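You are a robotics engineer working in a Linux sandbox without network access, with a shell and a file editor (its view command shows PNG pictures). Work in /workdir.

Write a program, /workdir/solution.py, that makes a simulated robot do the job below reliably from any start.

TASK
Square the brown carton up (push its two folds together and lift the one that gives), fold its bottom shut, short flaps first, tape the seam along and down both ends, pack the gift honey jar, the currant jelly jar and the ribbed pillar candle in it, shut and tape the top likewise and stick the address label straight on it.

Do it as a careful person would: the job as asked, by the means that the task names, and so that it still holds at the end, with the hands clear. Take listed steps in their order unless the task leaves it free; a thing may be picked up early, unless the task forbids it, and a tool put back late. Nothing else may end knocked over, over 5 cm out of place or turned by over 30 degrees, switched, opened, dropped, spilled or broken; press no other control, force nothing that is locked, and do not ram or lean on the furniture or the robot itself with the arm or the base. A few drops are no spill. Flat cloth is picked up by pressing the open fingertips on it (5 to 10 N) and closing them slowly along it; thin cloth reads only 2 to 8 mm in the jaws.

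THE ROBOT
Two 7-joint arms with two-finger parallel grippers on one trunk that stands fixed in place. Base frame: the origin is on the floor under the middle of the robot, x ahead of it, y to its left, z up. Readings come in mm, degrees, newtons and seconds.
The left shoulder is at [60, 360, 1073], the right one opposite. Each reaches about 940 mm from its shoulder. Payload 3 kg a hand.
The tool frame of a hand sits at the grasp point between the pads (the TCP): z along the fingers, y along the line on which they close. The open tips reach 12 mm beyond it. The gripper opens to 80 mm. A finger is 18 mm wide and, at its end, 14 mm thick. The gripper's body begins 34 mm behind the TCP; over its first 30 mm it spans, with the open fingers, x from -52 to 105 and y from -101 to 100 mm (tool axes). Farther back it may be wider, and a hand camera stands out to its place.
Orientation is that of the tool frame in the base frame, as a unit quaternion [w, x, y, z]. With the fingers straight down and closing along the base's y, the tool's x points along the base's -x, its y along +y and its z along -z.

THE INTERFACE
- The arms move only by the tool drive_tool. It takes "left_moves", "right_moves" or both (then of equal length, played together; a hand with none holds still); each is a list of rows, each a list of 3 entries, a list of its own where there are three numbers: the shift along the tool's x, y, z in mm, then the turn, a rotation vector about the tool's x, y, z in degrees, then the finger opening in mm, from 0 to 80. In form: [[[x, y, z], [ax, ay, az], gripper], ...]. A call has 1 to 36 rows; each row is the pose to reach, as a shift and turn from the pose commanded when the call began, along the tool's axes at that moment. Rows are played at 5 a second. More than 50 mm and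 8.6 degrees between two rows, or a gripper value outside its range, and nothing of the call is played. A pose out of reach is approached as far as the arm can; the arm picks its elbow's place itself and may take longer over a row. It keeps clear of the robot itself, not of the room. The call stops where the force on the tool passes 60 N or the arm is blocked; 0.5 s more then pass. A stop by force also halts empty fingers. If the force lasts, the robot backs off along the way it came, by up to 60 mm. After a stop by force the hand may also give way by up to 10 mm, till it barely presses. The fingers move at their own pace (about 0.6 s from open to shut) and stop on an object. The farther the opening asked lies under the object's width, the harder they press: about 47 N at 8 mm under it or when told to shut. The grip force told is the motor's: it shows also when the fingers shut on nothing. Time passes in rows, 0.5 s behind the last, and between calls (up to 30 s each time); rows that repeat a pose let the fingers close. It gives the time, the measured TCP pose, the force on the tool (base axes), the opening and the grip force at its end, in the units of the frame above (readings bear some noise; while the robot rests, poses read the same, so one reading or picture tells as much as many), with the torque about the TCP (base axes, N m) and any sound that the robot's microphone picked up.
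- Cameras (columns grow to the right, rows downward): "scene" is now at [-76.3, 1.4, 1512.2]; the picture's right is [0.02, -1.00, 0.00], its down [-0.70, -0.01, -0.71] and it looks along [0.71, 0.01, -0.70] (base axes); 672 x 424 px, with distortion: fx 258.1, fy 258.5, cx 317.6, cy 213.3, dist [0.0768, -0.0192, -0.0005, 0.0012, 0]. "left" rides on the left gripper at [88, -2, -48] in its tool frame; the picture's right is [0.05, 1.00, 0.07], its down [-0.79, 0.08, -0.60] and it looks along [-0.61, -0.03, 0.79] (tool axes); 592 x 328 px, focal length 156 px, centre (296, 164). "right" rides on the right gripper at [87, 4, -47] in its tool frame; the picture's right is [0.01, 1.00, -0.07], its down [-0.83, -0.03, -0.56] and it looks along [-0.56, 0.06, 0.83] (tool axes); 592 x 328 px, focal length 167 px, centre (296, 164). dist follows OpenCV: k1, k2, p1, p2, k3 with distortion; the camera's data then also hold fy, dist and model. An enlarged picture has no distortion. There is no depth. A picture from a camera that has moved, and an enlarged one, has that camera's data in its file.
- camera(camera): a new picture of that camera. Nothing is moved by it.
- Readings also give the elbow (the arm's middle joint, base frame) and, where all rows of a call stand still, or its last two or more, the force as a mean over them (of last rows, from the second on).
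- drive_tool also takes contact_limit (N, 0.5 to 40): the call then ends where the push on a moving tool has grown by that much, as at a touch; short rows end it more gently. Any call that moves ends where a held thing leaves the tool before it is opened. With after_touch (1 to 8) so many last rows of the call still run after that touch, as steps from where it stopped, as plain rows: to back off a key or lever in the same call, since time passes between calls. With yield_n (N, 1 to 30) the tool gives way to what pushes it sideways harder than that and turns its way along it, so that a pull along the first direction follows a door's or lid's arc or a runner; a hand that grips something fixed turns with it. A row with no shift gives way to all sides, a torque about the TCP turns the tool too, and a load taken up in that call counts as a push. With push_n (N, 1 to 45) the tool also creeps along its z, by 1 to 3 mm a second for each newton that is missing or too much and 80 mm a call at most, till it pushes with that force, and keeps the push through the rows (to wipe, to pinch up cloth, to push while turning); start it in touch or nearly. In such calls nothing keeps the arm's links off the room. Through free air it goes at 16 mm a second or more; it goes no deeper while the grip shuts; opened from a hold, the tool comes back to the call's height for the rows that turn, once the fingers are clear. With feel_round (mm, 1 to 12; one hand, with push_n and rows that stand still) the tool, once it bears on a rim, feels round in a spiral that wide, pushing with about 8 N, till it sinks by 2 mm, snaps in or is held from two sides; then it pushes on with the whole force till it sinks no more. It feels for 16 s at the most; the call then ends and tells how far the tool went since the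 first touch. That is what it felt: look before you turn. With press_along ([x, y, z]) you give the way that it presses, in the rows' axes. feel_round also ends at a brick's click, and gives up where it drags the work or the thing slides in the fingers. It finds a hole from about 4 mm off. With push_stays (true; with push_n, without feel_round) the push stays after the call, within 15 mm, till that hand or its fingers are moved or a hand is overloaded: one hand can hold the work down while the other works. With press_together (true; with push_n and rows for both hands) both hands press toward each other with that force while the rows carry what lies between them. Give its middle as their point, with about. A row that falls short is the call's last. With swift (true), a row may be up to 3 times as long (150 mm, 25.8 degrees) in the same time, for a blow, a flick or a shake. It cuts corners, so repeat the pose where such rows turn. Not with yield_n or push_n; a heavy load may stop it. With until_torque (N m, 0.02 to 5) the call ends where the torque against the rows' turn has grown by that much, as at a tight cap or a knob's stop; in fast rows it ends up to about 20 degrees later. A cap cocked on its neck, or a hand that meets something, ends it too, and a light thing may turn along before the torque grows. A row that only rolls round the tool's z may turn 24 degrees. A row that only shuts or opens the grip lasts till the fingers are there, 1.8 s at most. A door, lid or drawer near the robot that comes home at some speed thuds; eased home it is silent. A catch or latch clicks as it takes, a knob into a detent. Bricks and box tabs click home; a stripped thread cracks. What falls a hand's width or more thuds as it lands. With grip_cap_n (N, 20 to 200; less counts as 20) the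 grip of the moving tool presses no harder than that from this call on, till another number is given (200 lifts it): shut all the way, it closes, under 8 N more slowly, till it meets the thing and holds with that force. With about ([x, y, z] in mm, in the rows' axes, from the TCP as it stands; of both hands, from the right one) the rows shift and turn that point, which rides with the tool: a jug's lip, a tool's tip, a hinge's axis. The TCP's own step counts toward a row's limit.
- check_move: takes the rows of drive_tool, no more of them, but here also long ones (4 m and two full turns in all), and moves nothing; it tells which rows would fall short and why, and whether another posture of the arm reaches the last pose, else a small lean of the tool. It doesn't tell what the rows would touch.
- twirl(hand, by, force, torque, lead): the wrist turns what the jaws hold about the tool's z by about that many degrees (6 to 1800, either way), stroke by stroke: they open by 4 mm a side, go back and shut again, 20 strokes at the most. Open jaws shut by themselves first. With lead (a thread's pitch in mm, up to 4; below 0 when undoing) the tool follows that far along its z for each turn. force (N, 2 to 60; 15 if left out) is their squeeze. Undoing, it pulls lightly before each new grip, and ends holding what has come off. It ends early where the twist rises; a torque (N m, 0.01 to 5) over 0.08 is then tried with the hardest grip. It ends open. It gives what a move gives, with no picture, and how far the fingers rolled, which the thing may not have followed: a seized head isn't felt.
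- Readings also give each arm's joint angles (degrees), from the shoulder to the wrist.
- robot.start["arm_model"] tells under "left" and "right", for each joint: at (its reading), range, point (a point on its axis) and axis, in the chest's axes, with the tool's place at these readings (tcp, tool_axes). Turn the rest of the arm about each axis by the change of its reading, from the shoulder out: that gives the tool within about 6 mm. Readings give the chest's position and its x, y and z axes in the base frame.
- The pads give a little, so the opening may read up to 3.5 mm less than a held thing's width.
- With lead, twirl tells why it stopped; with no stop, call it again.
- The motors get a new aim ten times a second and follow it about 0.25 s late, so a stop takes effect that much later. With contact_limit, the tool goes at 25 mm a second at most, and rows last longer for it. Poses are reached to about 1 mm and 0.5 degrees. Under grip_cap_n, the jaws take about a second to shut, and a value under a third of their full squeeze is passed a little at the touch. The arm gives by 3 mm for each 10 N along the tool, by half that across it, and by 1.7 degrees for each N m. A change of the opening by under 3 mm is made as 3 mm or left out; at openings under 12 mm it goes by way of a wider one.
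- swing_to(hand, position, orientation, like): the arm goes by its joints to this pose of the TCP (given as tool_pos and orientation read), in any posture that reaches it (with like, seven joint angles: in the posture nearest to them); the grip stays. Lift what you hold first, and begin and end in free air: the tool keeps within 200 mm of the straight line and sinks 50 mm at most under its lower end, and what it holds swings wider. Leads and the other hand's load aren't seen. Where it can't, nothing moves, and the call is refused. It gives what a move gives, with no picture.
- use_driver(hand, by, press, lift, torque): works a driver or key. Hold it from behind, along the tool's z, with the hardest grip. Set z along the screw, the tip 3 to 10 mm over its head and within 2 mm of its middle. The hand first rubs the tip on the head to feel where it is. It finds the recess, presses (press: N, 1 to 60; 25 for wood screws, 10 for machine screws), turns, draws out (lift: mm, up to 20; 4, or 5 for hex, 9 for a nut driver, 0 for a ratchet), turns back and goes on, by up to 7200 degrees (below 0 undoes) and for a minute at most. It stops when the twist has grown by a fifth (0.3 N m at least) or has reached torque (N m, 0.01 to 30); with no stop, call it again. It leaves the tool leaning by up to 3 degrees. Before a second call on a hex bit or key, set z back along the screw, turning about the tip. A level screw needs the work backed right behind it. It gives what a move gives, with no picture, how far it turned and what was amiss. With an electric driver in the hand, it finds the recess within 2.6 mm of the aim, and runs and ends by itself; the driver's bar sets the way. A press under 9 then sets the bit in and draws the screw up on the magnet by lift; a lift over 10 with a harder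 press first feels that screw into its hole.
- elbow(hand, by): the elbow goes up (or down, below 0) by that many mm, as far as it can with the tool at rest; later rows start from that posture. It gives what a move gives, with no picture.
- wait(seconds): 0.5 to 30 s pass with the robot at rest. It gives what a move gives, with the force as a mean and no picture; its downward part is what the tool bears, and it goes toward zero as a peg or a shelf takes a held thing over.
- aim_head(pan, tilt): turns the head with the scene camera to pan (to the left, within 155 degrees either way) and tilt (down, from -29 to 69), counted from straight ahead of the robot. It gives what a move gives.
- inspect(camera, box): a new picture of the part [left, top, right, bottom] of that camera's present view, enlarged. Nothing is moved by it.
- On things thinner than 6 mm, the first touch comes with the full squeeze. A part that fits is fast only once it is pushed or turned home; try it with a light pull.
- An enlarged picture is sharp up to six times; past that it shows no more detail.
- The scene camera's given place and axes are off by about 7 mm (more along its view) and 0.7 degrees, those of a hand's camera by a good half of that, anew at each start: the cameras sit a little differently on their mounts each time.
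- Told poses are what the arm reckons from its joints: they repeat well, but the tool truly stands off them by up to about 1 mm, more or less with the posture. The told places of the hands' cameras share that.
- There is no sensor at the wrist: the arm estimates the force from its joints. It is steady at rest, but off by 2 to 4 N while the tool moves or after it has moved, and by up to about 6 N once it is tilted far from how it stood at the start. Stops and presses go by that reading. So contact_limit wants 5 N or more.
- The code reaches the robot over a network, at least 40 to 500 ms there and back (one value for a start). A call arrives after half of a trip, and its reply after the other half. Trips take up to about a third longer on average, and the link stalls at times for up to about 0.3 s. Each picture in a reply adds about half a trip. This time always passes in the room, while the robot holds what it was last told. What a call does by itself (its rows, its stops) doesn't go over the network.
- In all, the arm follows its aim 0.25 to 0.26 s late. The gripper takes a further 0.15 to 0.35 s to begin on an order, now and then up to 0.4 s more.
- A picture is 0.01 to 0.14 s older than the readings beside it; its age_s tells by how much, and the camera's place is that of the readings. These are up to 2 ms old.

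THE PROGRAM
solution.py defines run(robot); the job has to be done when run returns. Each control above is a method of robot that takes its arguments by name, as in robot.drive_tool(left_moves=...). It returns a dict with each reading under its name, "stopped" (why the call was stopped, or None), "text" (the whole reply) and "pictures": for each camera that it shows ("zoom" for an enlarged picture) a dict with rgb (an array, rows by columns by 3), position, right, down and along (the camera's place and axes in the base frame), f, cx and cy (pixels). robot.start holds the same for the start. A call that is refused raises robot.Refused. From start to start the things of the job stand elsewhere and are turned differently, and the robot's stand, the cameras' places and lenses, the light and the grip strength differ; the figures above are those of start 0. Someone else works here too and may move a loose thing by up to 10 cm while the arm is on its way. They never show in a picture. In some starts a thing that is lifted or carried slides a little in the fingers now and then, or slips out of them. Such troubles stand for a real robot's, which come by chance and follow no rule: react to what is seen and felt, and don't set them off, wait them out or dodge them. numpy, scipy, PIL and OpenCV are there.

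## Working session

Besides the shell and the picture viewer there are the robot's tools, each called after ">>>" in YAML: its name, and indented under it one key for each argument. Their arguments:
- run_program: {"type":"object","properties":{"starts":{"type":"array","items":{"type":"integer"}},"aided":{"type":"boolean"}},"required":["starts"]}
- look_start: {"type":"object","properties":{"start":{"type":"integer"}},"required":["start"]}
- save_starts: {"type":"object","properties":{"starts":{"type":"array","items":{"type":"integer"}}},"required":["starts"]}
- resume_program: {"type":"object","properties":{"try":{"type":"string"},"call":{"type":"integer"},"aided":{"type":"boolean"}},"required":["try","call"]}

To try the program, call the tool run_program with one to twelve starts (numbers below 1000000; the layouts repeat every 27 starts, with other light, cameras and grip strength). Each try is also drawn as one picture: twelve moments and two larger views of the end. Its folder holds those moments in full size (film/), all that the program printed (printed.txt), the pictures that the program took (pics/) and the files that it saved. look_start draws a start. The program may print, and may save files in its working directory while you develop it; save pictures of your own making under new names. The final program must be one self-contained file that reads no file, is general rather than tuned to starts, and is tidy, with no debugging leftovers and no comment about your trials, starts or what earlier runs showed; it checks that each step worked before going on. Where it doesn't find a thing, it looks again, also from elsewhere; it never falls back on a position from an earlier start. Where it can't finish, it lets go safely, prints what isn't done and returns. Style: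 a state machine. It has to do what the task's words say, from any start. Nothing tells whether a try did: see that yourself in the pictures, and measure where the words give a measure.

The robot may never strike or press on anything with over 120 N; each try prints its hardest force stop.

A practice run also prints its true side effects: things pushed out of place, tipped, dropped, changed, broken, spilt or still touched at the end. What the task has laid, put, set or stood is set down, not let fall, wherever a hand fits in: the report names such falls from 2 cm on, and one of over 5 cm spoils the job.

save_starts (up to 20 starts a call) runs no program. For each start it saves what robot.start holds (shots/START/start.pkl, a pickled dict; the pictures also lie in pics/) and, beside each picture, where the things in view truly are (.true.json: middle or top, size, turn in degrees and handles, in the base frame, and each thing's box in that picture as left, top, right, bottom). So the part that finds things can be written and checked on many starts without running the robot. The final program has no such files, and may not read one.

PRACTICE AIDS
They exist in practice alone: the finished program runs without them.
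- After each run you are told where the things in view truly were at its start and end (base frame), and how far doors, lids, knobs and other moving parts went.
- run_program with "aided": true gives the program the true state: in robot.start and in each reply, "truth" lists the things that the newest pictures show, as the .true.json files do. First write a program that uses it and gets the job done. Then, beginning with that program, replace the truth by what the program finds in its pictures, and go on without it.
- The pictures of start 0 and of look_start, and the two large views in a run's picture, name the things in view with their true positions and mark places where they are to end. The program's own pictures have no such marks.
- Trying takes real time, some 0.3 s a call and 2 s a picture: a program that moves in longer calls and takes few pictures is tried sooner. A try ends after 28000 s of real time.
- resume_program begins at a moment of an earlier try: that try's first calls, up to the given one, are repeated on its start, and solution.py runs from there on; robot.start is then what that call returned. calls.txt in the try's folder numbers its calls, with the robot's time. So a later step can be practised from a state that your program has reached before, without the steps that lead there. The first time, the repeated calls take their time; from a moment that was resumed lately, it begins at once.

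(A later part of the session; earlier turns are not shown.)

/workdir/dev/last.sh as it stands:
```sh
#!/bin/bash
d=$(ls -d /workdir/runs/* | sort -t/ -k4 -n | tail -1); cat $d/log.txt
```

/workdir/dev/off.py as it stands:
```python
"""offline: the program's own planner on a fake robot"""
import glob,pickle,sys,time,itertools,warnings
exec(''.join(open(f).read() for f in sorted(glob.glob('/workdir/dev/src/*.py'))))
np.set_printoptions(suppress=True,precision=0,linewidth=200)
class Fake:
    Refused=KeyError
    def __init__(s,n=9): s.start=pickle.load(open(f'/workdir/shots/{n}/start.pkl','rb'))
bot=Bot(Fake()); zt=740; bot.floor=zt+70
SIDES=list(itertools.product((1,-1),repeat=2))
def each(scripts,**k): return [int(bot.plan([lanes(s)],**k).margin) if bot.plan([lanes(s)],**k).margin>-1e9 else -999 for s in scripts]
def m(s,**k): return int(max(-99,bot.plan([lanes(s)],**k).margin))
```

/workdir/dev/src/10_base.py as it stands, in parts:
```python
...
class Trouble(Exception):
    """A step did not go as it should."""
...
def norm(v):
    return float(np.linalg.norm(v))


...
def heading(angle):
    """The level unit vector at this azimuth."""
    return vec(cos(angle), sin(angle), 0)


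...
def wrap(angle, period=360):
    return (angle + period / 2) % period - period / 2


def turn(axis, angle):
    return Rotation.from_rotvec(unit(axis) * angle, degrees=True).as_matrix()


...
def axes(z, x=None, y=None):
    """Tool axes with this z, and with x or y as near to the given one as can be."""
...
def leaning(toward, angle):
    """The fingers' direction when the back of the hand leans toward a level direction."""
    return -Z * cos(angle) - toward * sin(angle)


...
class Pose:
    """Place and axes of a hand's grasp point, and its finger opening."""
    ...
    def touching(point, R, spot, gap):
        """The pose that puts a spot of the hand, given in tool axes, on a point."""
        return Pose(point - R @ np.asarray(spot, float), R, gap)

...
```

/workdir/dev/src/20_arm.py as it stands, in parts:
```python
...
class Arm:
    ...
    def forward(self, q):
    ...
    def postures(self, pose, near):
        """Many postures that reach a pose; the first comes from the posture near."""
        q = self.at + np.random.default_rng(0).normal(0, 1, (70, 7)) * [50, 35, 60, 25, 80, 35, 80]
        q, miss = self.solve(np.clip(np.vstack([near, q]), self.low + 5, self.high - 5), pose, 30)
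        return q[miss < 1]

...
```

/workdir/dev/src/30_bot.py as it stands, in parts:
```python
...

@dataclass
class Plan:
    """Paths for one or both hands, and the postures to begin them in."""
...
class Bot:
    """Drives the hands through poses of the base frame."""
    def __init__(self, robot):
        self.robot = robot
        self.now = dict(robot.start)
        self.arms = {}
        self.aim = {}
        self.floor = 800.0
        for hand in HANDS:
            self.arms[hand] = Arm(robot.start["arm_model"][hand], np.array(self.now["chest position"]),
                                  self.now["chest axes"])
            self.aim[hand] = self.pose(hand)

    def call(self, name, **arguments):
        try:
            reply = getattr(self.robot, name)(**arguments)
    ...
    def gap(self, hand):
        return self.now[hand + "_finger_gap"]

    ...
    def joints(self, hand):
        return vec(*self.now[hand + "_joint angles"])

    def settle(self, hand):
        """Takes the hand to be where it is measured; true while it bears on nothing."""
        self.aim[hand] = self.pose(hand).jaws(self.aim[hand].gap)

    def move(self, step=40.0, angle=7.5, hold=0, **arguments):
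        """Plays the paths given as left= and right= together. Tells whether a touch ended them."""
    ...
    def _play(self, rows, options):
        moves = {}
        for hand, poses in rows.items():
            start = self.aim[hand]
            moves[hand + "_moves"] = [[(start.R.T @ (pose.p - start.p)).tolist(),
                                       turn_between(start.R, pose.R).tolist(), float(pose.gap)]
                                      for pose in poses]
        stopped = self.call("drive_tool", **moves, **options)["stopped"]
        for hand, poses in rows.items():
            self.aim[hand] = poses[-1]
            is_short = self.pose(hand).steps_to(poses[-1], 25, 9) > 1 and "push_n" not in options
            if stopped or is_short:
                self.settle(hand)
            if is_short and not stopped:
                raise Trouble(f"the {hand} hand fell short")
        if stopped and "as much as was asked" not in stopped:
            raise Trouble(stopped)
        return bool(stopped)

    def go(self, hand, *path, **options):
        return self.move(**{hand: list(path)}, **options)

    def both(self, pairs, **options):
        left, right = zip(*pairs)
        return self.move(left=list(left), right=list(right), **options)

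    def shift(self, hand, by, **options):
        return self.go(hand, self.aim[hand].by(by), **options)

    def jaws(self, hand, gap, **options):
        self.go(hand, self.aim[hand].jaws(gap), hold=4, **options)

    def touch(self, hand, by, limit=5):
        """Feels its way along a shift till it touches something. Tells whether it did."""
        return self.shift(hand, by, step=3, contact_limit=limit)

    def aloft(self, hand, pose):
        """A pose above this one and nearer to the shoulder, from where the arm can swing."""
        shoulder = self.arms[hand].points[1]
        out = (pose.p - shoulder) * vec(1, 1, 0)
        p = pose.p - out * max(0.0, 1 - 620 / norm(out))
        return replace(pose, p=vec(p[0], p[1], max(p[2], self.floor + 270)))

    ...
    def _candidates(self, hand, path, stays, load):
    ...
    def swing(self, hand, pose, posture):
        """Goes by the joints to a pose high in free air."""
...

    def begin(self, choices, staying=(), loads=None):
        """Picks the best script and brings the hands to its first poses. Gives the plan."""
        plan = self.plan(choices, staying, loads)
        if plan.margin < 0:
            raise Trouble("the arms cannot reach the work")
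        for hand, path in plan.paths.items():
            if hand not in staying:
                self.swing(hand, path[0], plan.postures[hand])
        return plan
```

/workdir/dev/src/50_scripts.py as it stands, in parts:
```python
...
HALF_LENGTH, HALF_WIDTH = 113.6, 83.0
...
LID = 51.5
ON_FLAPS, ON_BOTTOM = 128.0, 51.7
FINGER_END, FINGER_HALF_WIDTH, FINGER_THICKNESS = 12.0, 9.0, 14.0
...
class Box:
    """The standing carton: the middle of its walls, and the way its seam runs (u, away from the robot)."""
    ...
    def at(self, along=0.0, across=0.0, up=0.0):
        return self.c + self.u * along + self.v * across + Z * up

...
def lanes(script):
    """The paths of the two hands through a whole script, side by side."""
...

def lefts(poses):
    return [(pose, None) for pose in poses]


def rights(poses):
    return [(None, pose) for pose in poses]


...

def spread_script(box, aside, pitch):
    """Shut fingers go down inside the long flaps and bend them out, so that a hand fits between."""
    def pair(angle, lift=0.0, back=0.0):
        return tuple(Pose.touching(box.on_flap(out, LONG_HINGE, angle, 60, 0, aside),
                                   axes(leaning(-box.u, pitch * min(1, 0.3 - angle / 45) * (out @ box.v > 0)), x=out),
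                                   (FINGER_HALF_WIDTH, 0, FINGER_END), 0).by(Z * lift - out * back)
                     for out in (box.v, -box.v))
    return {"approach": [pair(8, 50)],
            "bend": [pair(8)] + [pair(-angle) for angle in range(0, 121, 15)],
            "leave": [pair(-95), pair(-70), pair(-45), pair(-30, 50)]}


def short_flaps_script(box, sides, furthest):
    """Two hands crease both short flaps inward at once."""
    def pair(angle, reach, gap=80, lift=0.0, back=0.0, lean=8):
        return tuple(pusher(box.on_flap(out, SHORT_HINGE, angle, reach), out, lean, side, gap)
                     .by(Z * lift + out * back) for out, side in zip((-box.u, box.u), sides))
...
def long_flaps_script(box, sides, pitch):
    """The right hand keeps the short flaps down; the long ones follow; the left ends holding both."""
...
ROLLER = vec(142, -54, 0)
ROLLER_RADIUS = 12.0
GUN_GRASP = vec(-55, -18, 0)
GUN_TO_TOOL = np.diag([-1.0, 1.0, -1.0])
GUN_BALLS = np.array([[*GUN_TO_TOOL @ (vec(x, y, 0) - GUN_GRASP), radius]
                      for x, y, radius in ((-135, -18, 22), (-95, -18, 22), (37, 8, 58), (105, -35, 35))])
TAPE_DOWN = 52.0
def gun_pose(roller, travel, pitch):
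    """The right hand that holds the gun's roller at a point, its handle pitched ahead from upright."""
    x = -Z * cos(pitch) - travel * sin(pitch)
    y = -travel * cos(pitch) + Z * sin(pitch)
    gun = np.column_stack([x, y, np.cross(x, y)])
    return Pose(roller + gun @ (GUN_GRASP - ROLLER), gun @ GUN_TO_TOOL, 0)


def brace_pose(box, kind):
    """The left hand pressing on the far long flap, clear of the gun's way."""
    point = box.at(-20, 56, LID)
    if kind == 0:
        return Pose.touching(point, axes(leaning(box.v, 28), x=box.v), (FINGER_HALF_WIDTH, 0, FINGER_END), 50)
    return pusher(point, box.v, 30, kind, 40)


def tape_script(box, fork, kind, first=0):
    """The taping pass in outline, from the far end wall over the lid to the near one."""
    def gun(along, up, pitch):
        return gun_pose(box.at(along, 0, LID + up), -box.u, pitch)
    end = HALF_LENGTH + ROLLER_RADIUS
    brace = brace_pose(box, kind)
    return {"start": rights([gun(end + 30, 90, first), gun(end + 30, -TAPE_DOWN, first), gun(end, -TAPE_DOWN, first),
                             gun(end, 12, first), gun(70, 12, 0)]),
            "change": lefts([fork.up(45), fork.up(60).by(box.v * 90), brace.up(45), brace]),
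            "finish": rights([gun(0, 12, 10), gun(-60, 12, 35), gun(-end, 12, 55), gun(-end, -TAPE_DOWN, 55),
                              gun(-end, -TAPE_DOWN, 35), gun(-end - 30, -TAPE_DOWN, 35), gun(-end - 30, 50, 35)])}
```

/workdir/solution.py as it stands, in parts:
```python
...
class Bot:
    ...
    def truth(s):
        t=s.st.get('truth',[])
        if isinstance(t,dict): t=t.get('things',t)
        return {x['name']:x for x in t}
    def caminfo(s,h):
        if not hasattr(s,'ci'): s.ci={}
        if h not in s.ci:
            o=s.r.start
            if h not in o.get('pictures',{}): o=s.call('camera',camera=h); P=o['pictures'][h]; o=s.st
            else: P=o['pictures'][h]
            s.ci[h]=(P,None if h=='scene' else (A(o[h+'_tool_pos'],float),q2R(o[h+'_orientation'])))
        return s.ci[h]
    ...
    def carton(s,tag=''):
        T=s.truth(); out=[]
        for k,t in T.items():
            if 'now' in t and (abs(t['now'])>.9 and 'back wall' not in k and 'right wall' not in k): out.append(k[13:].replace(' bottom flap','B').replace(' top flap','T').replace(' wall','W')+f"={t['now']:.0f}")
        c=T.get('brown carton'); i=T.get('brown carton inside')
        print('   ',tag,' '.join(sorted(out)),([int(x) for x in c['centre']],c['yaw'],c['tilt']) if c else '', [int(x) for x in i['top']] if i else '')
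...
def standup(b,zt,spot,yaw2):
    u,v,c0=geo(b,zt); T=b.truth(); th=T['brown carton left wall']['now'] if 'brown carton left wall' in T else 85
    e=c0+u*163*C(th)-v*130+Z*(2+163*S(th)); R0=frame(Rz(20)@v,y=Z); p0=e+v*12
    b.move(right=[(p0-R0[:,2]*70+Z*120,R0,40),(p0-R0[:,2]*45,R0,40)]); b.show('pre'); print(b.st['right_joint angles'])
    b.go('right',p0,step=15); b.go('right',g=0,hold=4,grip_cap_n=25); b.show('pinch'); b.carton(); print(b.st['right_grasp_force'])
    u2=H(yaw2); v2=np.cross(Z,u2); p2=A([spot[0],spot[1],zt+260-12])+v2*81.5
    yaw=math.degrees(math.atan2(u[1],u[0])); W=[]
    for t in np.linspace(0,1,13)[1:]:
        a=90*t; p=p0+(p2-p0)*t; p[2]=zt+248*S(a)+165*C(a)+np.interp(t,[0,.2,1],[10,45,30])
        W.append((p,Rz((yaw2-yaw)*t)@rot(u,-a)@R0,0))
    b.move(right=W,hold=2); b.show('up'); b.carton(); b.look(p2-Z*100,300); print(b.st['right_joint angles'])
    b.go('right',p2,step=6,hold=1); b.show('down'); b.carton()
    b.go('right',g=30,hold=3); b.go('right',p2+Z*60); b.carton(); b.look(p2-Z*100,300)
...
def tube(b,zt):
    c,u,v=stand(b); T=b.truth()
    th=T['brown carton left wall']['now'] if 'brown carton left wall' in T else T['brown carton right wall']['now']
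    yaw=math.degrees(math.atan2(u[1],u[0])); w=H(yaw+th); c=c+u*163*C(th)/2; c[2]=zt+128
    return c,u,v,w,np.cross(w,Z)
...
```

```bash
cd /workdir/dev/src
python - <<'E'
s=open('30_bot.py').read()
s=s.replace('''    def both(self, pairs, **options):
        left, right = zip(*pairs)
        return self.move(left=list(left), right=list(right), **options)
''','''    def both(self, pairs, **options):
        """Plays pairs (left pose, right pose), in which None holds still."""
        paths = {}
        for hand, poses in zip(HANDS, zip(*pairs)):
            if any(poses):
                last = self.aim[hand]
                paths[hand] = [last := pose or last for pose in poses]
        return self.move(**paths, **options)
''')
s=s.replace("1 - 620 / norm(out)","1 - 580 / norm(out)")
s=s.replace('''            self.aim[hand] = self.pose(hand)

''','''            self.aim[hand] = self.pose(hand)
        self.home = {hand: self.joints(hand) for hand in HANDS}

''',1)
s=s.replace('''    def begin(self, choices, staying=(), loads=None):
        """Picks the best script and brings the hands to its first poses. Gives the plan."""
        plan = self.plan(choices, staying, loads)
        if plan.margin < 0:
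            raise Trouble("the arms cannot reach the work")
        for hand, path in plan.paths.items():
            if hand not in staying:
                self.swing(hand, path[0], plan.postures[hand])
        return plan
''','''    def begin(self, scripts, staying=(), loads=None):
        """Picks the script that the arms can follow best, takes its postures, and gives it."""
        plan = self.plan([lanes(script) for script in scripts], staying, loads)
        if plan.margin < 0:
            raise Trouble("the arms cannot reach the work")
        for hand, path in plan.paths.items():
            if hand not in staying:
                self.swing(hand, path[0], plan.postures[hand])
        return scripts[plan.choice]

    def park(self, *hands):
        """Takes the hands up from the work, and then out of the head camera's view."""
        hands = [hand for hand in hands or HANDS if norm(self.aim[hand].p - PARKED[hand].p) > 20]
        if hands:
            self.move(**{hand: [self.aloft(hand, self.aim[hand])] for hand in hands})
        for hand in hands:
            self.swing(hand, PARKED[hand].jaws(self.aim[hand].gap), self.home[hand])
''')
s=s.replace('''@dataclass
class Plan:''','''PARKED = {"left": Pose(vec(380, 500, 1150), axes(-Z, y=Y), 80),
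          "right": Pose(vec(380, -500, 1150), axes(-Z, y=Y), 80)}


@dataclass
class Plan:''')
open('30_bot.py','w').write(s)

s=open('50_scripts.py').read()
s=s.replace('''def lefts(poses):''','''def pair_up(left, right):
    return list(zip(left, right))


def lefts(poses):''')
s=s.replace('''def spread_script(''','''def square_script(flat, lying, table):
    """The left finger stops the left fold; the right hand takes the right fold, lifts it and leans it over.

    Of flat and lying, c is the middle of the wall that rests on the table.
    """
    def stop(box, ahead, tilt):
        point = box.at(ahead - 110)
        point[2] = table + 18 * sin(tilt)
        return Pose.touching(point, axes(leaning(-box.u, tilt), x=-box.u), (-FINGER_HALF_WIDTH, 0, FINGER_END), 40)

    def hook(box, along, height, tilt):
        point = box.at(along)
        point[2] = table + height
        return Pose.touching(point, axes(leaning(box.u, tilt), y=-box.u), (0, -40, FINGER_END), 80)

    def opening(angle):
        share = np.interp(angle, [30, 100], [0, 1])
        box = Box(flat.c + (lying.c - flat.c) * share, flat.yaw + (lying.yaw - flat.yaw) * share)
        squeeze = np.interp(angle, [10, 40], [5.5, 1.5])
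        height = np.interp(angle, [2, 30, 60, 90], [3.9, 1, -1, -4]) + 160 * sin(angle)
        return (stop(box, squeeze - max(0, 5 - 81 * cos(angle) / sin(angle)), np.interp(angle, [30, 70], [8, 33])),
                hook(box, 110 + 160 * cos(angle) - squeeze, height, np.interp(angle, [30, 70], [9, 5.7])))

    def over(angle, height):
        return hook(lying, 108.5 + 160 * cos(min(angle, 128)), 160 * sin(angle) - 1 + height, 5.7)

    last = opening(108)[0]
    return {"approach": [(stop(flat, -15, 8).up(lift), hook(flat, 282, 9.5 + lift, 9)) for lift in (110, 25, 0.2)],
            "squeeze": [(stop(flat, 4, 8), hook(flat, 265, 9.5, 9))],
            "give": [opening(angle) for angle in (5, 10, 15, 20, 30)],
            "open": [opening(angle) for angle in (40, 50, 60, 70, 80, 90, 100, 108)],
            "clear": lefts([last.by(10 * Z - 30 * lying.u), last.by(200 * Z - 100 * lying.u)]),
            "lean": rights([over(angle, -4) for angle in (113, 120, 127, 133)]),
            "crease": rights([over(141, -4)]),
            "leave": rights([over(angle, 0) for angle in (130, 120, 110, 100, 90)] + [over(90, 30), over(90, 80)])}


def stand_script(lying, corner, upright, table, slant):
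    """The right hand pinches the upper bottom flap of the lying tube and stands the tube up by it."""
    edge = lying.at(163 * cos(corner), -130)
    edge[2] = table + 2 + 163 * sin(corner)
    grasp = Pose(edge + lying.v * 12, axes(heading(lying.yaw + 90 + slant), y=Z), 0)
    end = upright.at(0, 81.5, 120)

    def raised(share):
        angle = 90 * share
        p = grasp.p + (end - grasp.p) * share
        p[2] = table + 248 * sin(angle) + 165 * cos(angle) + np.interp(share, [0, 0.2, 1], [10, 45, 30])
        return Pose(p, turn(Z, (upright.yaw - lying.yaw) * share) @ turn(lying.u, -angle) @ grasp.R, 0)

    back, down = -grasp.R[:, 2], replace(raised(1), p=end)
    return {"approach": rights([grasp.by(back * 70 + Z * 60).jaws(44), grasp.by(back * 45).jaws(44)]),
            "reach": rights([grasp.jaws(44)]),
            "raise": rights([raised(share) for share in np.linspace(0, 1, 13)[1:]]),
            "set down": rights([down]),
            "leave": rights([down.up(60).jaws(30)])}


def spread_script(''')
s=s.replace('''def pair_up(left, right):
    return list(zip(left, right))


''','')
s=s.replace('''def brace_pose(''','''def gun_load(force, pose, roller):
    """How far the arm gives at the roller, per newton along a force's direction."""
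    lever = np.cross(roller - pose.p, force)
    return 0.2 + math.radians(1.7e-3) * (lever @ lever)


def fetch_gun_script(grasp):
    return {"approach": rights([grasp.up(130).jaws(64), grasp.up(45).jaws(64)]),
            "reach": rights([grasp.jaws(64)]),
            "lift": rights([grasp.up(40), grasp.up(130)])}


def brace_pose(''')
s=s.replace('''rights([gun(end + 30, 90, first), gun(end + 30, -TAPE_DOWN, first), gun(end, -TAPE_DOWN, first),
                             gun(end, 12, first), gun(70, 12, 0)]),''','''rights([gun(end + 30, -TAPE_DOWN, first), gun(end, -TAPE_DOWN, first),
                             gun(end, 12, first), gun(70, 12, 0)]),''')
s=s.replace('''    return {"start": rights([gun(end + 30''','''    ready = gun(end + 30, 110, first)
    return {"ready": [(fork, ready.by(-box.v * 200 - box.u * 120).up(30)), (None, ready)],
            "start": rights([gun(end + 30''')
open('50_scripts.py','w').write(s)
E
cat > 60_job.py <<'E'


# ---------------------------------------------------------------- the job

SIDES = ((1, 1), (-1, 1), (1, -1), (-1, -1))


class Job:
    """The state machine. Each state does one step, checks it and names the next state."""

    def __init__(self, robot):
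        self.bot = Bot(robot)
        self.eyes = Eyes(self.bot)
        self.table = None
        self.bottom_done = False

    def survey(self):
        self.bot.park()
        self.flat = self.eyes.flat()
        self.table = self.flat.c[2]
        self.bot.floor = self.table + 60
        self.spot = vec(665, -150, self.table)
        return "square"

    def square(self):
        bot = self.bot
        self.lying = Box(vec(660, -130, self.table), -65)
        script = bot.begin([square_script(self.flat, self.lying, self.table)])
        bot.both(script["approach"])
        bot.both(script["squeeze"], step=5, hold=2)
        bot.both(script["give"], step=12, hold=1)
        bot.both(script["open"], step=12, hold=1)
        bot.both(script["clear"])
        bot.both(script["lean"], step=10)
        bot.both(script["crease"], step=3, contact_limit=14)
        bot.both(script["leave"], step=10)
        bot.park()
        return "stand_up"

    def stand_up(self):
        bot = self.bot
        lying, corner = self.eyes.lying(self.lying)
        self.box = Box(self.spot + Z * ON_FLAPS, -24)
        script = bot.begin([stand_script(lying, corner, self.box, self.table, slant) for slant in (20, 30, 10)])
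        bot.both(script["approach"])
        bot.both(script["reach"], step=15)
        bot.jaws("right", 0, grip_cap_n=25)
        bot.both(script["raise"], hold=2)
        bot.both(script["set down"], step=6, hold=1)
        bot.jaws("right", 30)
        bot.both(script["leave"])
        bot.park()
        return "spread"

    def spread(self):
        bot = self.bot
        self.box = box = self.eyes.standing(self.box)
        script = bot.begin([spread_script(box, aside, pitch) for aside, pitch in ((0, 0), (-40, 0), (-40, 15))])
        bot.both(script["approach"])
        bot.both(script["bend"], step=12, hold=1)
        bot.both(script["leave"], step=20)
        bot.park()
        return "fold_short"

    def fold_short(self):
        bot = self.bot
        self.box = box = self.eyes.standing(self.box)
        script = bot.begin([short_flaps_script(box, sides, 100 if self.bottom_done else 108) for sides in SIDES])
        bot.both(script["approach"], step=30)
        bot.both(script["fold"], step=10, hold=1)
        bot.both(script["leave"], step=15)
        bot.park()
        return "fold_long"

    def fold_long(self):
        bot = self.bot
        self.box = box = self.eyes.standing(self.box)
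        script = bot.begin([long_flaps_script(box, sides, pitch) for pitch in (0, 15) for sides in SIDES])
        bot.both(script["approach"], step=30)
        bot.both(script["keep"], step=10, hold=1)
        bot.both(script["far"], step=11, hold=1)
        bot.both(script["press far"], step=20, hold=2)
        bot.both(script["change"], step=30)
        bot.both(script["near"], step=11, hold=2)
        bot.both(script["release"], step=20)
        bot.both(script["fork"], step=10, hold=2)
        bot.both(script["leave"], step=30)
        bot.park("right")
        return "fetch_gun"

    def fetch_gun(self):
        bot = self.bot
        self.box = self.eyes.standing(self.box)
        self.gun_rest = self.eyes.gun()
        script = bot.begin([fetch_gun_script(self.gun_rest)])
        bot.both(script["approach"])
        bot.both(script["reach"], step=12)
        bot.jaws("right", 0, grip_cap_n=200)
        bot.both(script["lift"], step=20)
        bot.go("right", Pose(vec(560, -520, self.table + 440), bot.aim["right"].R, 0))
        return "tape"

    def tape(self):
        bot, box = self.bot, self.box
        fork = bot.aim["left"]
        script = bot.begin([tape_script(box, fork, kind, first) for first in (0, 6) for kind in (0, 1, -1)],
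                           staying=["left"], loads={"right": GUN_BALLS})
        bot.both(rights([pair[1] for pair in script["ready"] + script["start"][:1]]), hold=2)
        self.tape_plan = script
        return "tape_start"

    def tape_start(self):
        bot, box = self.bot, self.box
        self.run = run = TapeRun(bot, box, self.tape_plan["start"][0][1])
        run.find_wall()
        run.climb()
        run.find_lid()
        run.roll_to(70)
        bot.both(self.tape_plan["change"][:-1], step=20, hold=1)
        bot.settle("left")
        bot.go("left", self.tape_plan["change"][-1][0].up(-6), step=8, hold=2)
        return "tape_finish"

    def tape_finish(self):
        run = self.run
        run.bot = self.bot
        run.roll_to(-run.edge)
        run.descend()
        return "tape_cut"

    def tape_cut(self):
        run = self.run
        run.bot = self.bot
        run.cut()
        return "done"
E
cat > 55_tape.py <<'E'


class TapeRun:
    """One pass of the gun's roller up the far end wall, along the seam and down the near end wall.

    Places are those of the roller's axle: along u from the carton's middle, and up from its lid.
    The push of the roller is read after each stretch and corrected in the next.
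    """
    PUSH = 12.0
    ROUNDING = 4.0
    edge = HALF_LENGTH - ROUNDING

    def __init__(self, bot, box, start):
        self.bot, self.box = bot, box
        self.first = math.degrees(math.asin(start.R[:, 0] @ -box.u))
        self.origin = box.at(up=LID)
        self.grasp_error = 0.0
        self.along = 0.0
        self.tare = bot.force("right")

    def roller(self):
        pose = self.bot.pose("right")
        return pose.p + pose.R @ GUN_TO_TOOL @ (ROLLER - GUN_GRASP + X * self.grasp_error)

    def pose(self, along, up, pitch, facing=0.0, push=0.0):
        """The pose that pushes the roller on a face whose normal leans from upright toward u by facing."""
        roller = self.origin + self.box.u * along + Z * up
        pose = gun_pose(roller, -self.box.u, pitch)
        pose = pose.by(pose.R[:, 0] * self.grasp_error)
        force, lever = -push * self.normal(facing), roller - pose.p
        return pose.by(0.2 * force + math.radians(1.7e-3) * np.cross(np.cross(lever, force), lever))

    def normal(self, facing):
        return Z * cos(facing) + self.box.u * sin(facing)

    def pitch_at(self, along):
        return np.interp(along, [-self.edge, -60, 0, 70, self.edge], [55, 38, 15, 2, self.first])

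    def press(self, places, facing, push=PUSH):
        """Rolls through places (along, up, pitch) on one face, then corrects where that face is."""
        self.bot.go("right", *(self.pose(*place, facing, push) for place in places), step=10, hold=2)
        normal = self.normal(facing)
        felt = (self.bot.force("right") - self.tare) @ normal
        give = norm(self.pose(*places[-1], facing, 1).p - self.pose(*places[-1]).p)
        self.origin = self.origin - normal * np.clip(0.7 * (push - felt) * min(give, 0.8), -3, 5)
        return felt

    def find_wall(self):
        if not self.bot.touch("right", -self.box.u * 55):
            raise Trouble("the gun's roller finds no end wall")
        u = self.box.u
        self.origin = self.origin + u * ((self.roller() - self.origin) @ u - HALF_LENGTH - ROLLER_RADIUS + 1.5)

    def corner(self, side, facings, pitch):
        radius = ROLLER_RADIUS + self.ROUNDING
        return [self.pose(side * self.edge + radius * sin(facing), radius * cos(facing) - self.ROUNDING, pitch,
                          facing, 0.8 * self.PUSH) for facing in facings]

    def climb(self):
        wall = HALF_LENGTH + ROLLER_RADIUS
        for up in (-TAPE_DOWN, -30, -8):
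            self.press([(wall, up, self.first)], 90, 10)
        self.bot.go("right", *self.corner(1, (90, 75, 60, 45, 30, 15), self.first), step=10)

    def find_lid(self):
        self.along = self.edge - 5
        for _ in range(3):
            if abs(self.press([(self.along, ROLLER_RADIUS, self.pitch_at(self.along))], 0) - self.PUSH) < 4:
                break

    def roll_to(self, along):
        count = math.ceil((self.along - along) / 32)
        for self.along in np.linspace(self.along, along, count + 1):
            self.press([(self.along, ROLLER_RADIUS, self.pitch_at(self.along))], 0)

    def descend(self):
        wall = -HALF_LENGTH - ROLLER_RADIUS
        self.bot.go("right", *self.corner(-1, (-15, -30, -45, -60, -75, -90), 55), step=10)
        for up in (-10, -30, -TAPE_DOWN):
            self.press([(wall, up, 55)], -90, 10)

    def cut(self):
        wall = -HALF_LENGTH - ROLLER_RADIUS
        for pitch in (48, 42, 36, 30):
            self.bot.go("right", self.pose(wall - max(0, 43 - pitch) * 0.45, -TAPE_DOWN, pitch, -90, 8), hold=2)
        self.bot.go("right", self.pose(wall - 35, -TAPE_DOWN, 30), step=10, hold=2)
        self.bot.go("right", self.pose(wall - 35, 40, 35), step=20, hold=2)
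E
cat > 40_vision.py <<'E'


class Eyes:
    def __init__(self, bot):
        self.bot = bot
E
cd ..; cat > harness.py <<'E'


# ================= development harness =================
import pickle, base64, traceback, sys, os
np.set_printoptions(suppress=True, precision=0, linewidth=200)
_log=open('log.txt','w')
def log(*a):
    _log.write(' '.join(str(x) for x in a)+'\n'); _log.flush()
print=log
class D: n=0; verbose=False; truth={}; state=''
def fmt(v,k=0): return ','.join(f'{x:.{k}f}' for x in v)
_call=Bot.call
def call(s,name,**k):
    o=_call(s,name,**k); D.n+=1
    if 'truth' in o:
        t=o['truth']; t=t.get('things',t) if isinstance(t,dict) else t
        if name in('camera','inspect','aim_head'): D.truth={x['name']:x for x in t}
    extra=[l[:90] for l in o.get('text','').split('\n') if l.startswith(('heard','the '))]
    if o.get('stopped'): extra.append('STOP '+o['stopped'][10:75])
    if name=='drive_tool' and (D.verbose or extra):
        f=sys._getframe(1)
        while f.f_code.co_name in('_play','move','go','both','shift','jaws','touch','call'): f=f.f_back
        log(f' [{D.n}] {f.f_code.co_name}:{f.f_lineno-getattr(f.f_code,"co_firstlineno")}',*[f"{h[0]} {fmt(o[h+'_tool_pos'])} F{fmt(o[h+'_force'])} g{o[h+'_finger_gap']:.0f}" for h in HANDS if h+'_moves' in k or D.verbose==2],*extra)
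    elif extra: log(f' [{D.n}]',name,*extra)
    return o
Bot.call=call
_plan=Bot.plan
def plan(s,*a,**k):
    p=_plan(s,*a,**k)
    if p.margin<12 or D.verbose: log(f'   plan {p.choice}/{len(a[0])} margin {p.margin:.0f}')
    return p
Bot.plan=plan
def carton(tag=''):
    T=D.truth; out=[]
    for k,t in T.items():
        if 'now' in t and (abs(t['now'])>1.5 and 'back wall' not in k and 'right wall' not in k): out.append(k[13:].replace(' bottom flap','B').replace(' top flap','T').replace(' wall','W')+f"={t['now']:.0f}")
    c=T.get('brown carton'); i=T.get('brown carton inside')
    log('   ',tag,' '.join(sorted(out)),(fmt(c['centre']),c['yaw'],c['tilt']) if c else '', (fmt(i['top']),i['yaw']) if i else '')
def peek(bot,pt=None,half=250,cam='scene'):
    o=bot.call('camera',camera=cam)
    if pt is not None:
        P=o['pictures'][cam]; q=np.array([P['right'],P['down'],P['along']])@(pt-P['position']); H,W=P['rgb'].shape[:2]
        u=P['cx']+P['f']*q[0]/q[2]; v=P['cy']+P['f']*q[1]/q[2]; w=P['f']*half/q[2]; h=w*H/W; T=D.truth
        bot.call('inspect',camera=cam,box=[int(x) for x in(max(0,u-w),max(0,v-h),min(W,u+w),min(H,v+h))]); D.truth={**D.truth,**T}
def corner_truth():
    T=D.truth; return T['brown carton left wall']['now'] if 'brown carton left wall' in T else T['brown carton right wall']['now'] if 'brown carton right wall' in T else 88
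exec(PATCH) if 'PATCH' in globals() else None
def run(robot):
    if SAVED:
        job,D.n,state=pickle.loads(base64.b64decode(SAVED),) if False else load(robot)
    else: job=Job(robot); state='survey'
    try:
        while state not in('done',STOP_AT):
            save(job,state); D.verbose=VERBOSE.get(state,0); D.state=state
            log(f'== {state} @{D.n} t={job.bot.now["clock"]:.0f}')
            state=job.step(state) if hasattr(job,'step') else getattr(job,state)()
        save(job,state); log(f'== {state} @{D.n} t={job.bot.now["clock"]:.0f}')
    except Exception:
        log(traceback.format_exc()[-500:]); log(job.bot.joints('left'),job.bot.joints('right'))
    peek(job.bot,getattr(job,'box',Box(vec(670,-170,850),0)).c,330); carton('end')
import io
class Pk(pickle.Pickler):
    def persistent_id(s,o):
        if o is s.robot: return 'robot'
        if isinstance(o,type) and globals().get(o.__name__) is o and o.__module__==Job.__module__: return o.__name__
class Up(pickle.Unpickler):
    def persistent_load(s,k): return s.robot if k=='robot' else globals()[k]
def save(job,state):
    now=job.bot.now; job.bot.now={k:v for k,v in now.items() if k not in('pictures','truth','text')}
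    with open(f'st_{D.n:04d}_{state}.pkl','wb') as f:
        p=Pk(f); p.robot=job.bot.robot; p.dump((job,D.n,state))
    job.bot.now=now
def load(robot):
    u=Up(io.BytesIO(base64.b64decode(SAVED))); u.robot=robot; return u.load()
E
sed -i 's/pickle.loads(base64.b64decode(SAVED),) if False else //; /^exec(PATCH)/d' harness.py
cat > aid.py <<'E'
def _flat(s):
    peek(s.bot); c=D.truth['brown carton inside']; b=Box(vec(*c['top']),c['yaw']); p=b.at(0,42); p[2]=c['top'][2]-83; return Box(p,c['yaw'])
def _lying(s,guess):
    b=_flat(s); carton('lying'); b.c[2]=guess.c[2]; return b,corner_truth()
def _standing(s,guess):
    peek(s.bot,guess.c,280); carton('stand'); T=D.truth; th=corner_truth()
    if 'brown carton inside' in T: c=T['brown carton inside']; p=vec(*c['top'])
    else: c=T['brown carton']; p=vec(*c['centre'])+81.5*heading(c['yaw']+90)
    p=p+heading(c['yaw'])*163*cos(th)/2; p[2]=guess.c[2]
    return Box(p,guess.yaw+wrap(c['yaw']-guess.yaw,180))
def _gun(s):
    s.bot.call('aim_head',pan=-25,tilt=42); peek(s.bot); t=D.truth['red tape gun']; s.bot.call('aim_head',pan=0,tilt=44)
    G=turn(Z,t['yaw']); p=vec(*t['centre'])+G@GUN_GRASP; p[2]=t['foot_top_z'][0]+28; log('   gun',t['centre'],t['yaw'])
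    return Pose(p,G@GUN_TO_TOOL,0)
Eyes.flat=_flat; Eyes.lying=_lying; Eyes.standing=_standing; Eyes.gun=_gun
E
cat > b.py <<'E'
#!/usr/bin/env python3
"""b.py [-r run state] [-s stop] [-v st1,st2(=2)] [-n (no aid)] : build the dev solution.py"""
import sys,glob,base64,os,py_compile
a=sys.argv[1:]; saved=''; stop=''; verb={}; aid=True
while a:
    if a[0]=='-r':
        d=glob.glob('/workdir/runs/%03d_*'%int(a[1]))[0]; f=sorted(glob.glob(f'{d}/st_*{a[2]}.pkl' if not a[2].isdigit() else f'{d}/st_{int(a[2]):04d}_*.pkl'))[-1]
        saved=base64.b64encode(open(f,'rb').read()).decode(); print('resume',os.path.basename(d),'call',int(os.path.basename(f).split('_')[1])); a=a[3:]
    elif a[0]=='-s': stop=a[1]; a=a[2:]
    elif a[0]=='-v': verb={x.split('=')[0]:int((x+'=1').split('=')[1]) for x in a[1].split(',')}; a=a[2:]
    elif a[0]=='-n': aid=False; a=a[1:]
src=''.join(open(f).read() for f in sorted(glob.glob('/workdir/dev/src/*.py')))+open('/workdir/dev/harness.py').read()
if aid: src+=open('/workdir/dev/aid.py').read()
if os.path.exists('/workdir/dev/x.py'): src+=open('/workdir/dev/x.py').read()
open('/workdir/solution.py','w').write(src+f'SAVED={saved!r}; STOP_AT={stop!r}; VERBOSE={verb!r}\n'); py_compile.compile('/workdir/solution.py',doraise=True)
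E
python b.py -v fold_long=2,tape,tape_start,tape_finish,tape_cut
```

```text
(no output)
```

>>> run_program:
  starts: [9]
  aided: true

```text
start 9: the program ran to its end; ended at 198 s after 83 calls; force stops 0; side effects: parcel back bottom is still touched; parcel front bottom is still touched; parcel gun is still touched; picture: runs/044_start9/film.png
truly, at the start (base frame, mm): gift honey jar middle [807.0, 313.0, 765.0], turned -30.0 degrees; brown carton inside top [646.0, -42.0, 814.0], turned -86.0 degrees; currant jelly jar middle [709.0, 159.0, 765.0], turned -72.0 degrees; ribbed pillar candle middle [638.0, 315.0, 760.0], turned -141.0 degrees; address label middle [903.0, 125.0, 805.0], turned -94.0 degrees; brown carton front bottom flap middle [599.0, -45.0, 732.0], turned to 0.0 degrees (shut 90.0, open 0.0); brown carton left bottom flap middle [601.0, -15.0, 739.0], turned to 0.0 degrees (shut 90.0, open 0.0); brown carton back bottom flap middle [611.0, -205.0, 741.0], turned to 0.0 degrees (shut 90.0, open 0.0); brown carton left wall middle [686.0, -9.0, 739.0], turned to 2.0 degrees (shut 90.0, open 0.0); brown carton back wall middle [699.0, -198.0, 741.0], turned to 178.0 degrees (shut 90.0, open 0.0); brown carton left top flap middle [770.0, -3.0, 739.0], turned to 0.0 degrees (shut 90.0, open 0.0); brown carton front top flap middle [776.0, -32.0, 732.0], turned to 0.0 degrees (shut 90.0, open 0.0); brown carton back top flap middle [788.0, -192.0, 741.0], turned to 0.0 degrees (shut 90.0, open 0.0); parcel string ball middle [789.0, 449.0, 760.0], turned -117.0 degrees
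truly, at the end (base frame, mm): brown carton middle [623.0, -223.0, 859.0], turned -24.0 degrees; gift honey jar middle [807.0, 313.0, 765.0], turned -30.0 degrees; brown carton inside top [656.0, -148.0, 901.0], turned -24.0 degrees; currant jelly jar middle [709.0, 159.0, 765.0], turned -72.0 degrees; ribbed pillar candle middle [638.0, 315.0, 760.0], turned -141.0 degrees; address label middle [903.0, 125.0, 805.0], turned -94.0 degrees; brown carton left bottom flap middle [594.0, -121.0, 904.0], turned to 89.7 degrees (shut 90.0, open 0.0); brown carton left wall middle [557.0, -103.0, 859.0], turned to 88.1 degrees (shut 90.0, open 0.0); red tape gun middle [612.0, -495.0, 1172.0], turned 8.0 degrees; brown carton front bottom flap middle [639.0, -186.0, 907.0], turned to 90.0 degrees (shut 90.0, open 0.0); brown carton back bottom flap middle [678.0, -113.0, 907.0], turned to 90.0 degrees (shut 90.0, open 0.0); brown carton back wall middle [695.0, -76.0, 859.0], turned to 91.9 degrees (shut 90.0, open 0.0); brown carton left top flap middle [557.0, -103.0, 774.0], turned to 0.0 degrees (shut 90.0, open 0.0); brown carton right bottom flap middle [724.0, -178.0, 904.0], turned to 89.7 degrees (shut 90.0, open 0.0); brown carton front top flap middle [624.0, -221.0, 770.0], turned to 1.9 degrees (shut 90.0, open 0.0); brown carton back top flap middle [695.0, -76.0, 771.0], turned to 0.5 degrees (shut 90.0, open 0.0)
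truly, parts that move: brown carton front bottom flap turns from 90 (shut) to 0 (open) degrees: 0 at the start, -133.9 to 90.3 on the way, 90 at the end; brown carton left bottom flap turns from 90 (shut) to 0 (open) degrees: 0 at the start, 0 to 107.3 on the way, 89.7 at the end; brown carton back bottom flap turns from 90 (shut) to 0 (open) degrees: 0 at the start, -129.1 to 90.3 on the way, 90 at the end; brown carton left wall turns from 90 (shut) to 0 (open) degrees: 2 at the start, 2 to 135 on the way, 88.1 at the end; brown carton back wall turns from 90 (shut) to 0 (open) degrees: 178 at the start, 45 to 178 on the way, 91.9 at the end; brown carton left top flap turns from 90 (shut) to 0 (open) degrees: 0 at the start, 0 to 0 on the way, 0 at the end; brown carton front top flap turns from 90 (shut) to 0 (open) degrees: 0 at the start, 0 to 2.7 on the way, 1.9 at the end; brown carton back top flap turns from 90 (shut) to 0 (open) degrees: 0 at the start, -0.5 to 0.8 on the way, 0.5 at the end
```

```bash
cd /workdir; dev/last.sh
```

```text
== survey @0 t=0
== square @4 t=4
 [14] square:10 r 648,-103,865 F0,-0,3 g80 STOP  row 5 (right hand): the force on the tool changed by as much as 
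== stand_up @18 t=43
    lying  ('679,-167,732', -66.0, 0) ('640,-184,814', -66.0)
== spread @30 t=71
    stand  ('626,-220,859', -24.0, 90) ('660,-146,901', -24.0)
== fold_short @42 t=106
    stand frontB=-70 ('627,-219,859', -24.0, 90) ('661,-145,901', -24.0)
== fold_long @52 t=129
    stand frontB=-69 ('630,-221,859', -24.0, 90) ('662,-147,901', -24.0)
   plan 0/8 margin 22
 [56] swing:3 l 595,138,1061 F1,-0,-2 g80 r 380,-500,1150 F-0,-0,-0 g76
 [58] fold_long:4 l 737,75,932 F0,2,-0 g80 r 647,-190,981 F1,-0,-1 g76
 [59] fold_long:5 l 737,74,932 F0,2,0 g80 r 647,-189,917 F-1,-2,3 g75
 [60] fold_long:6 l 679,-56,920 F-0,-2,5 g80 r 648,-189,917 F1,-0,3 g76
 [61] fold_long:7 l 678,-59,904 F-1,-0,11 g80 r 647,-189,1035 F1,-1,-0 g76
 [62] fold_long:8 l 678,-59,904 F-2,0,12 g80 r 626,-387,931 F-0,-1,-0 g80
 [63] fold_long:9 l 678,-61,904 F-0,-4,10 g80 r 684,-255,903 F1,4,13 g80
 [64] fold_long:10 l 600,-80,1032 F1,0,-1 g59 r 684,-257,904 F-0,2,13 g80
 [65] fold_long:11 l 585,-115,922 F-1,3,7 g36 r 684,-257,904 F-0,1,13 g80
 [66] fold_long:12 l 586,-116,923 F2,1,7 g36 r 634,-368,1083 F-1,-0,-1 g80
 [67] park:4 l 586,-116,923 F1,1,7 g36 r 633,-369,1083 F-1,-0,-1 g80
== fetch_gun @68 t=178
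    stand backB=90 frontB=90 frontT=2 leftB=90 leftW=88 rightB=90 ('622,-223,859', -24.0, 90) ('656,-149,901', -24.0)
   gun [791.0, -439.0, 759.0] 8.0
== tape @80 t=197
   plan 0/6 margin 18

    ~~~~~~~~~~^^^^^^^^^^^^^^^^^^^^^^^^^^^^^^^^^^^^
  File "solution.py", line 379, in swing
    reply = self.call("swing_to", hand=hand, position=pose.p.tolist(), orientation=[w, x, y, z],
                      like=posture.tolist())
  File "solution.py", line 902, in call
    o=_call(s,name,**k); D.n+=1
  File "solution.py", line 236, in call
    raise Trouble(f"the robot refused {name}: {refusal}") from None
<run_path>.Trouble: the robot refused swing_to: it found no way there; nothing moved

[ 29.  34.  16.  95. -16.  45.  28.] [  1.  -7. -18. 112.  -2.  75. -24.]
    end backB=90 frontB=90 frontT=2 leftB=90 leftW=88 rightB=90 ('623,-223,859', -24.0, 90) ('657,-148,901', -24.0)
```

```bash
cd /workdir/dev; cat > ld.py <<'E'
from off import *
import io,glob
class Up(pickle.Unpickler):
    def persistent_load(s,k): return Fake() if k=='robot' else globals()[k]
def load(run,state):
    f=sorted(glob.glob(f'/workdir/runs/{run:03d}_*/st_*{state}.pkl'))[-1]; return Up(open(f,'rb')).load()[0]
E
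cat > t4.py <<'E'
from ld import *
job=load(44,'tape'); bot=job.bot; box=job.box
s=tape_script(box,bot.aim['left'],0,0)
p=bot.plan([lanes(s)],['left'],{'right':GUN_BALLS}); q0=bot.joints('right'); q1=p.postures['right']; print(q0,q1,p.paths['right'][0].p)
arm=bot.arms['right']; print(arm.forward(q0+(q1-q0)*np.linspace(0,1,9)[:,None])[0])
po,ma,ef,_=bot._candidates('right',p.paths['right'],False,None); print(np.c_[po,ma,ef])
p=bot.plan([lanes(s)],['left','right'],{'right':GUN_BALLS}); print(p.margin)
E
python t4.py
```

```text
[  1.  -7. -18. 112.  -2.  75. -24.] [ 77. -44. -78. 121.  58.  50.  71.] [ 640. -362. 1248.]
[[ 559. -521. 1171.]
 [ 569. -485. 1203.]
 [ 575. -454. 1234.]
 [ 579. -430. 1262.]
 [ 584. -412. 1283.]
 [ 591. -400. 1295.]
 [ 603. -390. 1295.]
 [ 620. -379. 1280.]
 [ 640. -362. 1248.]]
[[ 77. -44. -78. 121.  58.  50.  71.  18.   4.]
 [ 75. -34. -79. 120.  67.  58.  67.  16.   4.]
 [ 73. -31. -80. 120.  70.  61.  66.  16.   4.]
 [ 72. -26. -81. 119.  74.  65.  65.  15.   3.]
 [ 69. -18. -81. 119.  80.  71.  64.  15.   3.]
 [ 10.  -2. -30. 119.  91.  86.  63.  13.   2.]
 [ 10.  -2. -30. 119.  91.  86.  63.  13.   2.]
 [  4.  -2. -24. 119.  91.  86.  63.  13.   2.]
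 [ 13.  -2. -33. 119.  91.  86.  63.  13.   2.]
 [ 14.  -2. -34. 119.  91.  86.  63.  13.   2.]
 [ -0.  -2. -20. 119.  91.  86.  63.  13.   2.]
 [ 16.  -2. -36. 119.  91.  86.  63.  13.   2.]
 [ 18.  -2. -38. 119.  91.  86.  63.  13.   2.]
 [ -2.  -2. -19. 119.  91.  87.  63.  13.   2.]]
12.62661527863969
```

```bash
cd /workdir/dev/src
python - <<'E'
s=open('50_scripts.py').read()
a=s.index('def gun_load('); b=s.index('def brace_pose(')
s=s[:a]+s[b:]
a=s.index('def tape_script(')
s=s[:a]+'''def tape_script(box, grasp, fork, kind, first):
    """The gun is taken at grasp, run from the far end wall over the lid to the near one, and laid back."""
    def gun(along, up, pitch, across=0.0):
        return gun_pose(box.at(along, across, LID + up), -box.u, pitch)
    end = HALF_LENGTH + ROLLER_RADIUS
    brace = brace_pose(box, kind)
    lifted = grasp.up(130)
    aside = gun(40, 60, 15, -230)
    return {"approach": [(fork, lifted.jaws(64)), (None, grasp.up(45).jaws(64))],
            "reach": rights([grasp.jaws(64)]),
            "lift": rights([grasp.up(40), lifted]),
            "ready": rights([aside, gun(end + 30, 50, first, -60), gun(end + 30, -TAPE_DOWN, first)]),
            "start": rights([gun(end, -TAPE_DOWN, first), gun(end, 12, first), gun(70, 12, 2)]),
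            "change": lefts([fork.up(45), fork.up(60).by(box.v * 90), brace.up(45), brace]),
            "finish": rights([gun(0, 12, 15), gun(-60, 12, 38), gun(-end, 12, 55), gun(-end, -TAPE_DOWN, 55),
                              gun(-end, -TAPE_DOWN, 30), gun(-end - 35, -TAPE_DOWN, 30)]),
            "back": rights([gun(-end - 35, 60, 35), gun(-60, 70, 25, -130), aside, lifted]),
            "lay": rights([grasp.up(15)])}
'''
open('50_scripts.py','w').write(s)
s=open('60_job.py').read()
a=s.index('        script = bot.begin([fetch_gun_script'); b=s.index('    def tape_start')
s=s[:a]+'''        scripts = [tape_script(self.box, self.gun_rest, bot.aim["left"], kind, first)
                   for first in (0, 6) for kind in (0, 1, -1)]
        self.tape_plan = script = bot.begin(scripts, staying=["left"], loads={"right": GUN_BALLS})
        bot.go("right", *(pose for _, pose in script["approach"]))
        bot.both(script["reach"], step=12)
        bot.jaws("right", 0, grip_cap_n=200)
        bot.both(script["lift"], step=20)
        bot.both(script["ready"], step=30, hold=2)
        return "tape_start"

'''+s[b:]
s=s.replace('''        bot.both(script["press far"], step=20, hold=2)
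''','''        bot.both(script["press far"], step=20, hold=2)
        bot.bear("left", 16)
''')
s=s.replace('''        bot.both(script["fork"], step=10, hold=2)
''','''        bot.both(script["fork"], step=10, hold=2)
        bot.bear("left", 24)
''')
s=s.replace('''        bot.go("left", self.tape_plan["change"][-1][0].up(-6), step=8, hold=2)
''','''        bot.go("left", self.tape_plan["change"][-1][0].up(-3), step=8, hold=2)
        bot.bear("left", 22)
''')
s=s.replace('''        run.cut()
        return "done"''','''        run.cut()
        return "return_gun"

    def return_gun(self):
        bot, script = self.bot, self.tape_plan
        bot.both(script["back"], step=30)
        bot.both(script["lay"], step=20, hold=2)
        bot.touch("right", -Z * 25)
        bot.jaws("right", 64)
        bot.move(left=[bot.aim["left"].up(70)], right=[bot.aim["right"].up(110)], step=20)
        bot.park()
        return "done"''')
open('60_job.py','w').write(s)
s=open('30_bot.py').read()
s=s.replace('''    def aloft(''','''    def bear(self, hand, push):
        """Presses down on what the hand already touches, till it does so with this force."""
        for _ in range(4):
            missing = push - self.force(hand)[2]
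            if abs(missing) < 4:
                return
            self.shift(hand, -Z * np.clip(0.35 * missing, -4, 6), step=3, hold=2)
        raise Trouble(f"the {hand} hand finds nothing firm to press on")

    def aloft(''')
open('30_bot.py','w').write(s)
E
cd ..; cat > x.py <<'E'
_press=TapeRun.press
def press(s,places,*a,**k):
    v=D.verbose; D.verbose=0; o=s.origin; f=_press(s,places,*a,**k); D.verbose=v
    log(f'   roll {fmt(places[-1])} felt {f:.1f} corr {fmt([(s.origin-s.box.at(up=LID))@x for x in(s.box.u,Z)],1)} gap {s.bot.gap("right"):.1f} L {fmt(s.bot.force("left"))}'); return f
TapeRun.press=press
_cut=TapeRun.cut
def cut(s):
    peek(s.bot,s.box.at(-100,0,30),150); carton(); _cut(s); peek(s.bot,s.box.at(-60,0,30),200); s.bot.call('camera',camera='right')
TapeRun.cut=cut
E
python b.py -r 44 fold_long -v fetch_gun,tape_start,tape_finish,tape_cut,return_gun
```

```text
resume 044_start9 call 52
```

>>> resume_program:
  try: "044_start9"
  call: 52
  aided: true

```text
start 9: the program ran to its end; ended at 296 s after 79 calls; force stops 0; side effects: none; picture: runs/045_start9/film.png
truly, at the start (base frame, mm): gift honey jar middle [807.0, 313.0, 765.0], turned -30.0 degrees; brown carton inside top [646.0, -42.0, 814.0], turned -86.0 degrees; currant jelly jar middle [709.0, 159.0, 765.0], turned -72.0 degrees; ribbed pillar candle middle [638.0, 315.0, 760.0], turned -141.0 degrees; address label middle [903.0, 125.0, 805.0], turned -94.0 degrees; brown carton front bottom flap middle [599.0, -45.0, 732.0], turned to 0.0 degrees (shut 90.0, open 0.0); brown carton left bottom flap middle [601.0, -15.0, 739.0], turned to 0.0 degrees (shut 90.0, open 0.0); brown carton back bottom flap middle [611.0, -205.0, 741.0], turned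 to 0.0 degrees (shut 90.0, open 0.0); brown carton left wall middle [686.0, -9.0, 739.0], turned to 2.0 degrees (shut 90.0, open 0.0); brown carton back wall middle [699.0, -198.0, 741.0], turned to 178.0 degrees (shut 90.0, open 0.0); brown carton left top flap middle [770.0, -3.0, 739.0], turned to 0.0 degrees (shut 90.0, open 0.0); brown carton front top flap middle [776.0, -32.0, 732.0], turned to 0.0 degrees (shut 90.0, open 0.0); brown carton back top flap middle [788.0, -192.0, 741.0], turned to 0.0 degrees (shut 90.0, open 0.0); parcel string ball middle [789.0, 449.0, 760.0], turned -117.0 degrees
truly, at the end (base frame, mm): brown carton middle [612.0, -217.0, 859.0], turned -22.0 degrees; gift honey jar middle [807.0, 313.0, 765.0], turned -30.0 degrees; brown carton inside top [643.0, -141.0, 901.0], turned -22.0 degrees; currant jelly jar middle [709.0, 159.0, 765.0], turned -72.0 degrees; ribbed pillar candle middle [638.0, 315.0, 760.0], turned -141.0 degrees; address label middle [903.0, 125.0, 805.0], turned -94.0 degrees
truly, parts that move: brown carton front bottom flap turns from 90 (shut) to 0 (open) degrees: 0 at the start, -134.8 to 90.3 on the way, 90.3 at the end; brown carton left bottom flap turns from 90 (shut) to 0 (open) degrees: 0 at the start, 0 to 106.8 on the way, 90 at the end; brown carton back bottom flap turns from 90 (shut) to 0 (open) degrees: 0 at the start, -128.5 to 90.3 on the way, 90.3 at the end; brown carton left wall turns from 90 (shut) to 0 (open) degrees: 2 at the start, 2 to 135 on the way, 88.2 at the end; brown carton back wall turns from 90 (shut) to 0 (open) degrees: 178 at the start, 45 to 178 on the way, 91.8 at the end; brown carton left top flap turns from 90 (shut) to 0 (open) degrees: 0 at the start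, 0 to 0 on the way, 0 at the end; brown carton front top flap turns from 90 (shut) to 0 (open) degrees: 0 at the start, -0.2 to 2.6 on the way, 0.1 at the end; brown carton back top flap turns from 90 (shut) to 0 (open) degrees: 0 at the start, -0.8 to 0.9 on the way, 0.6 at the end
```

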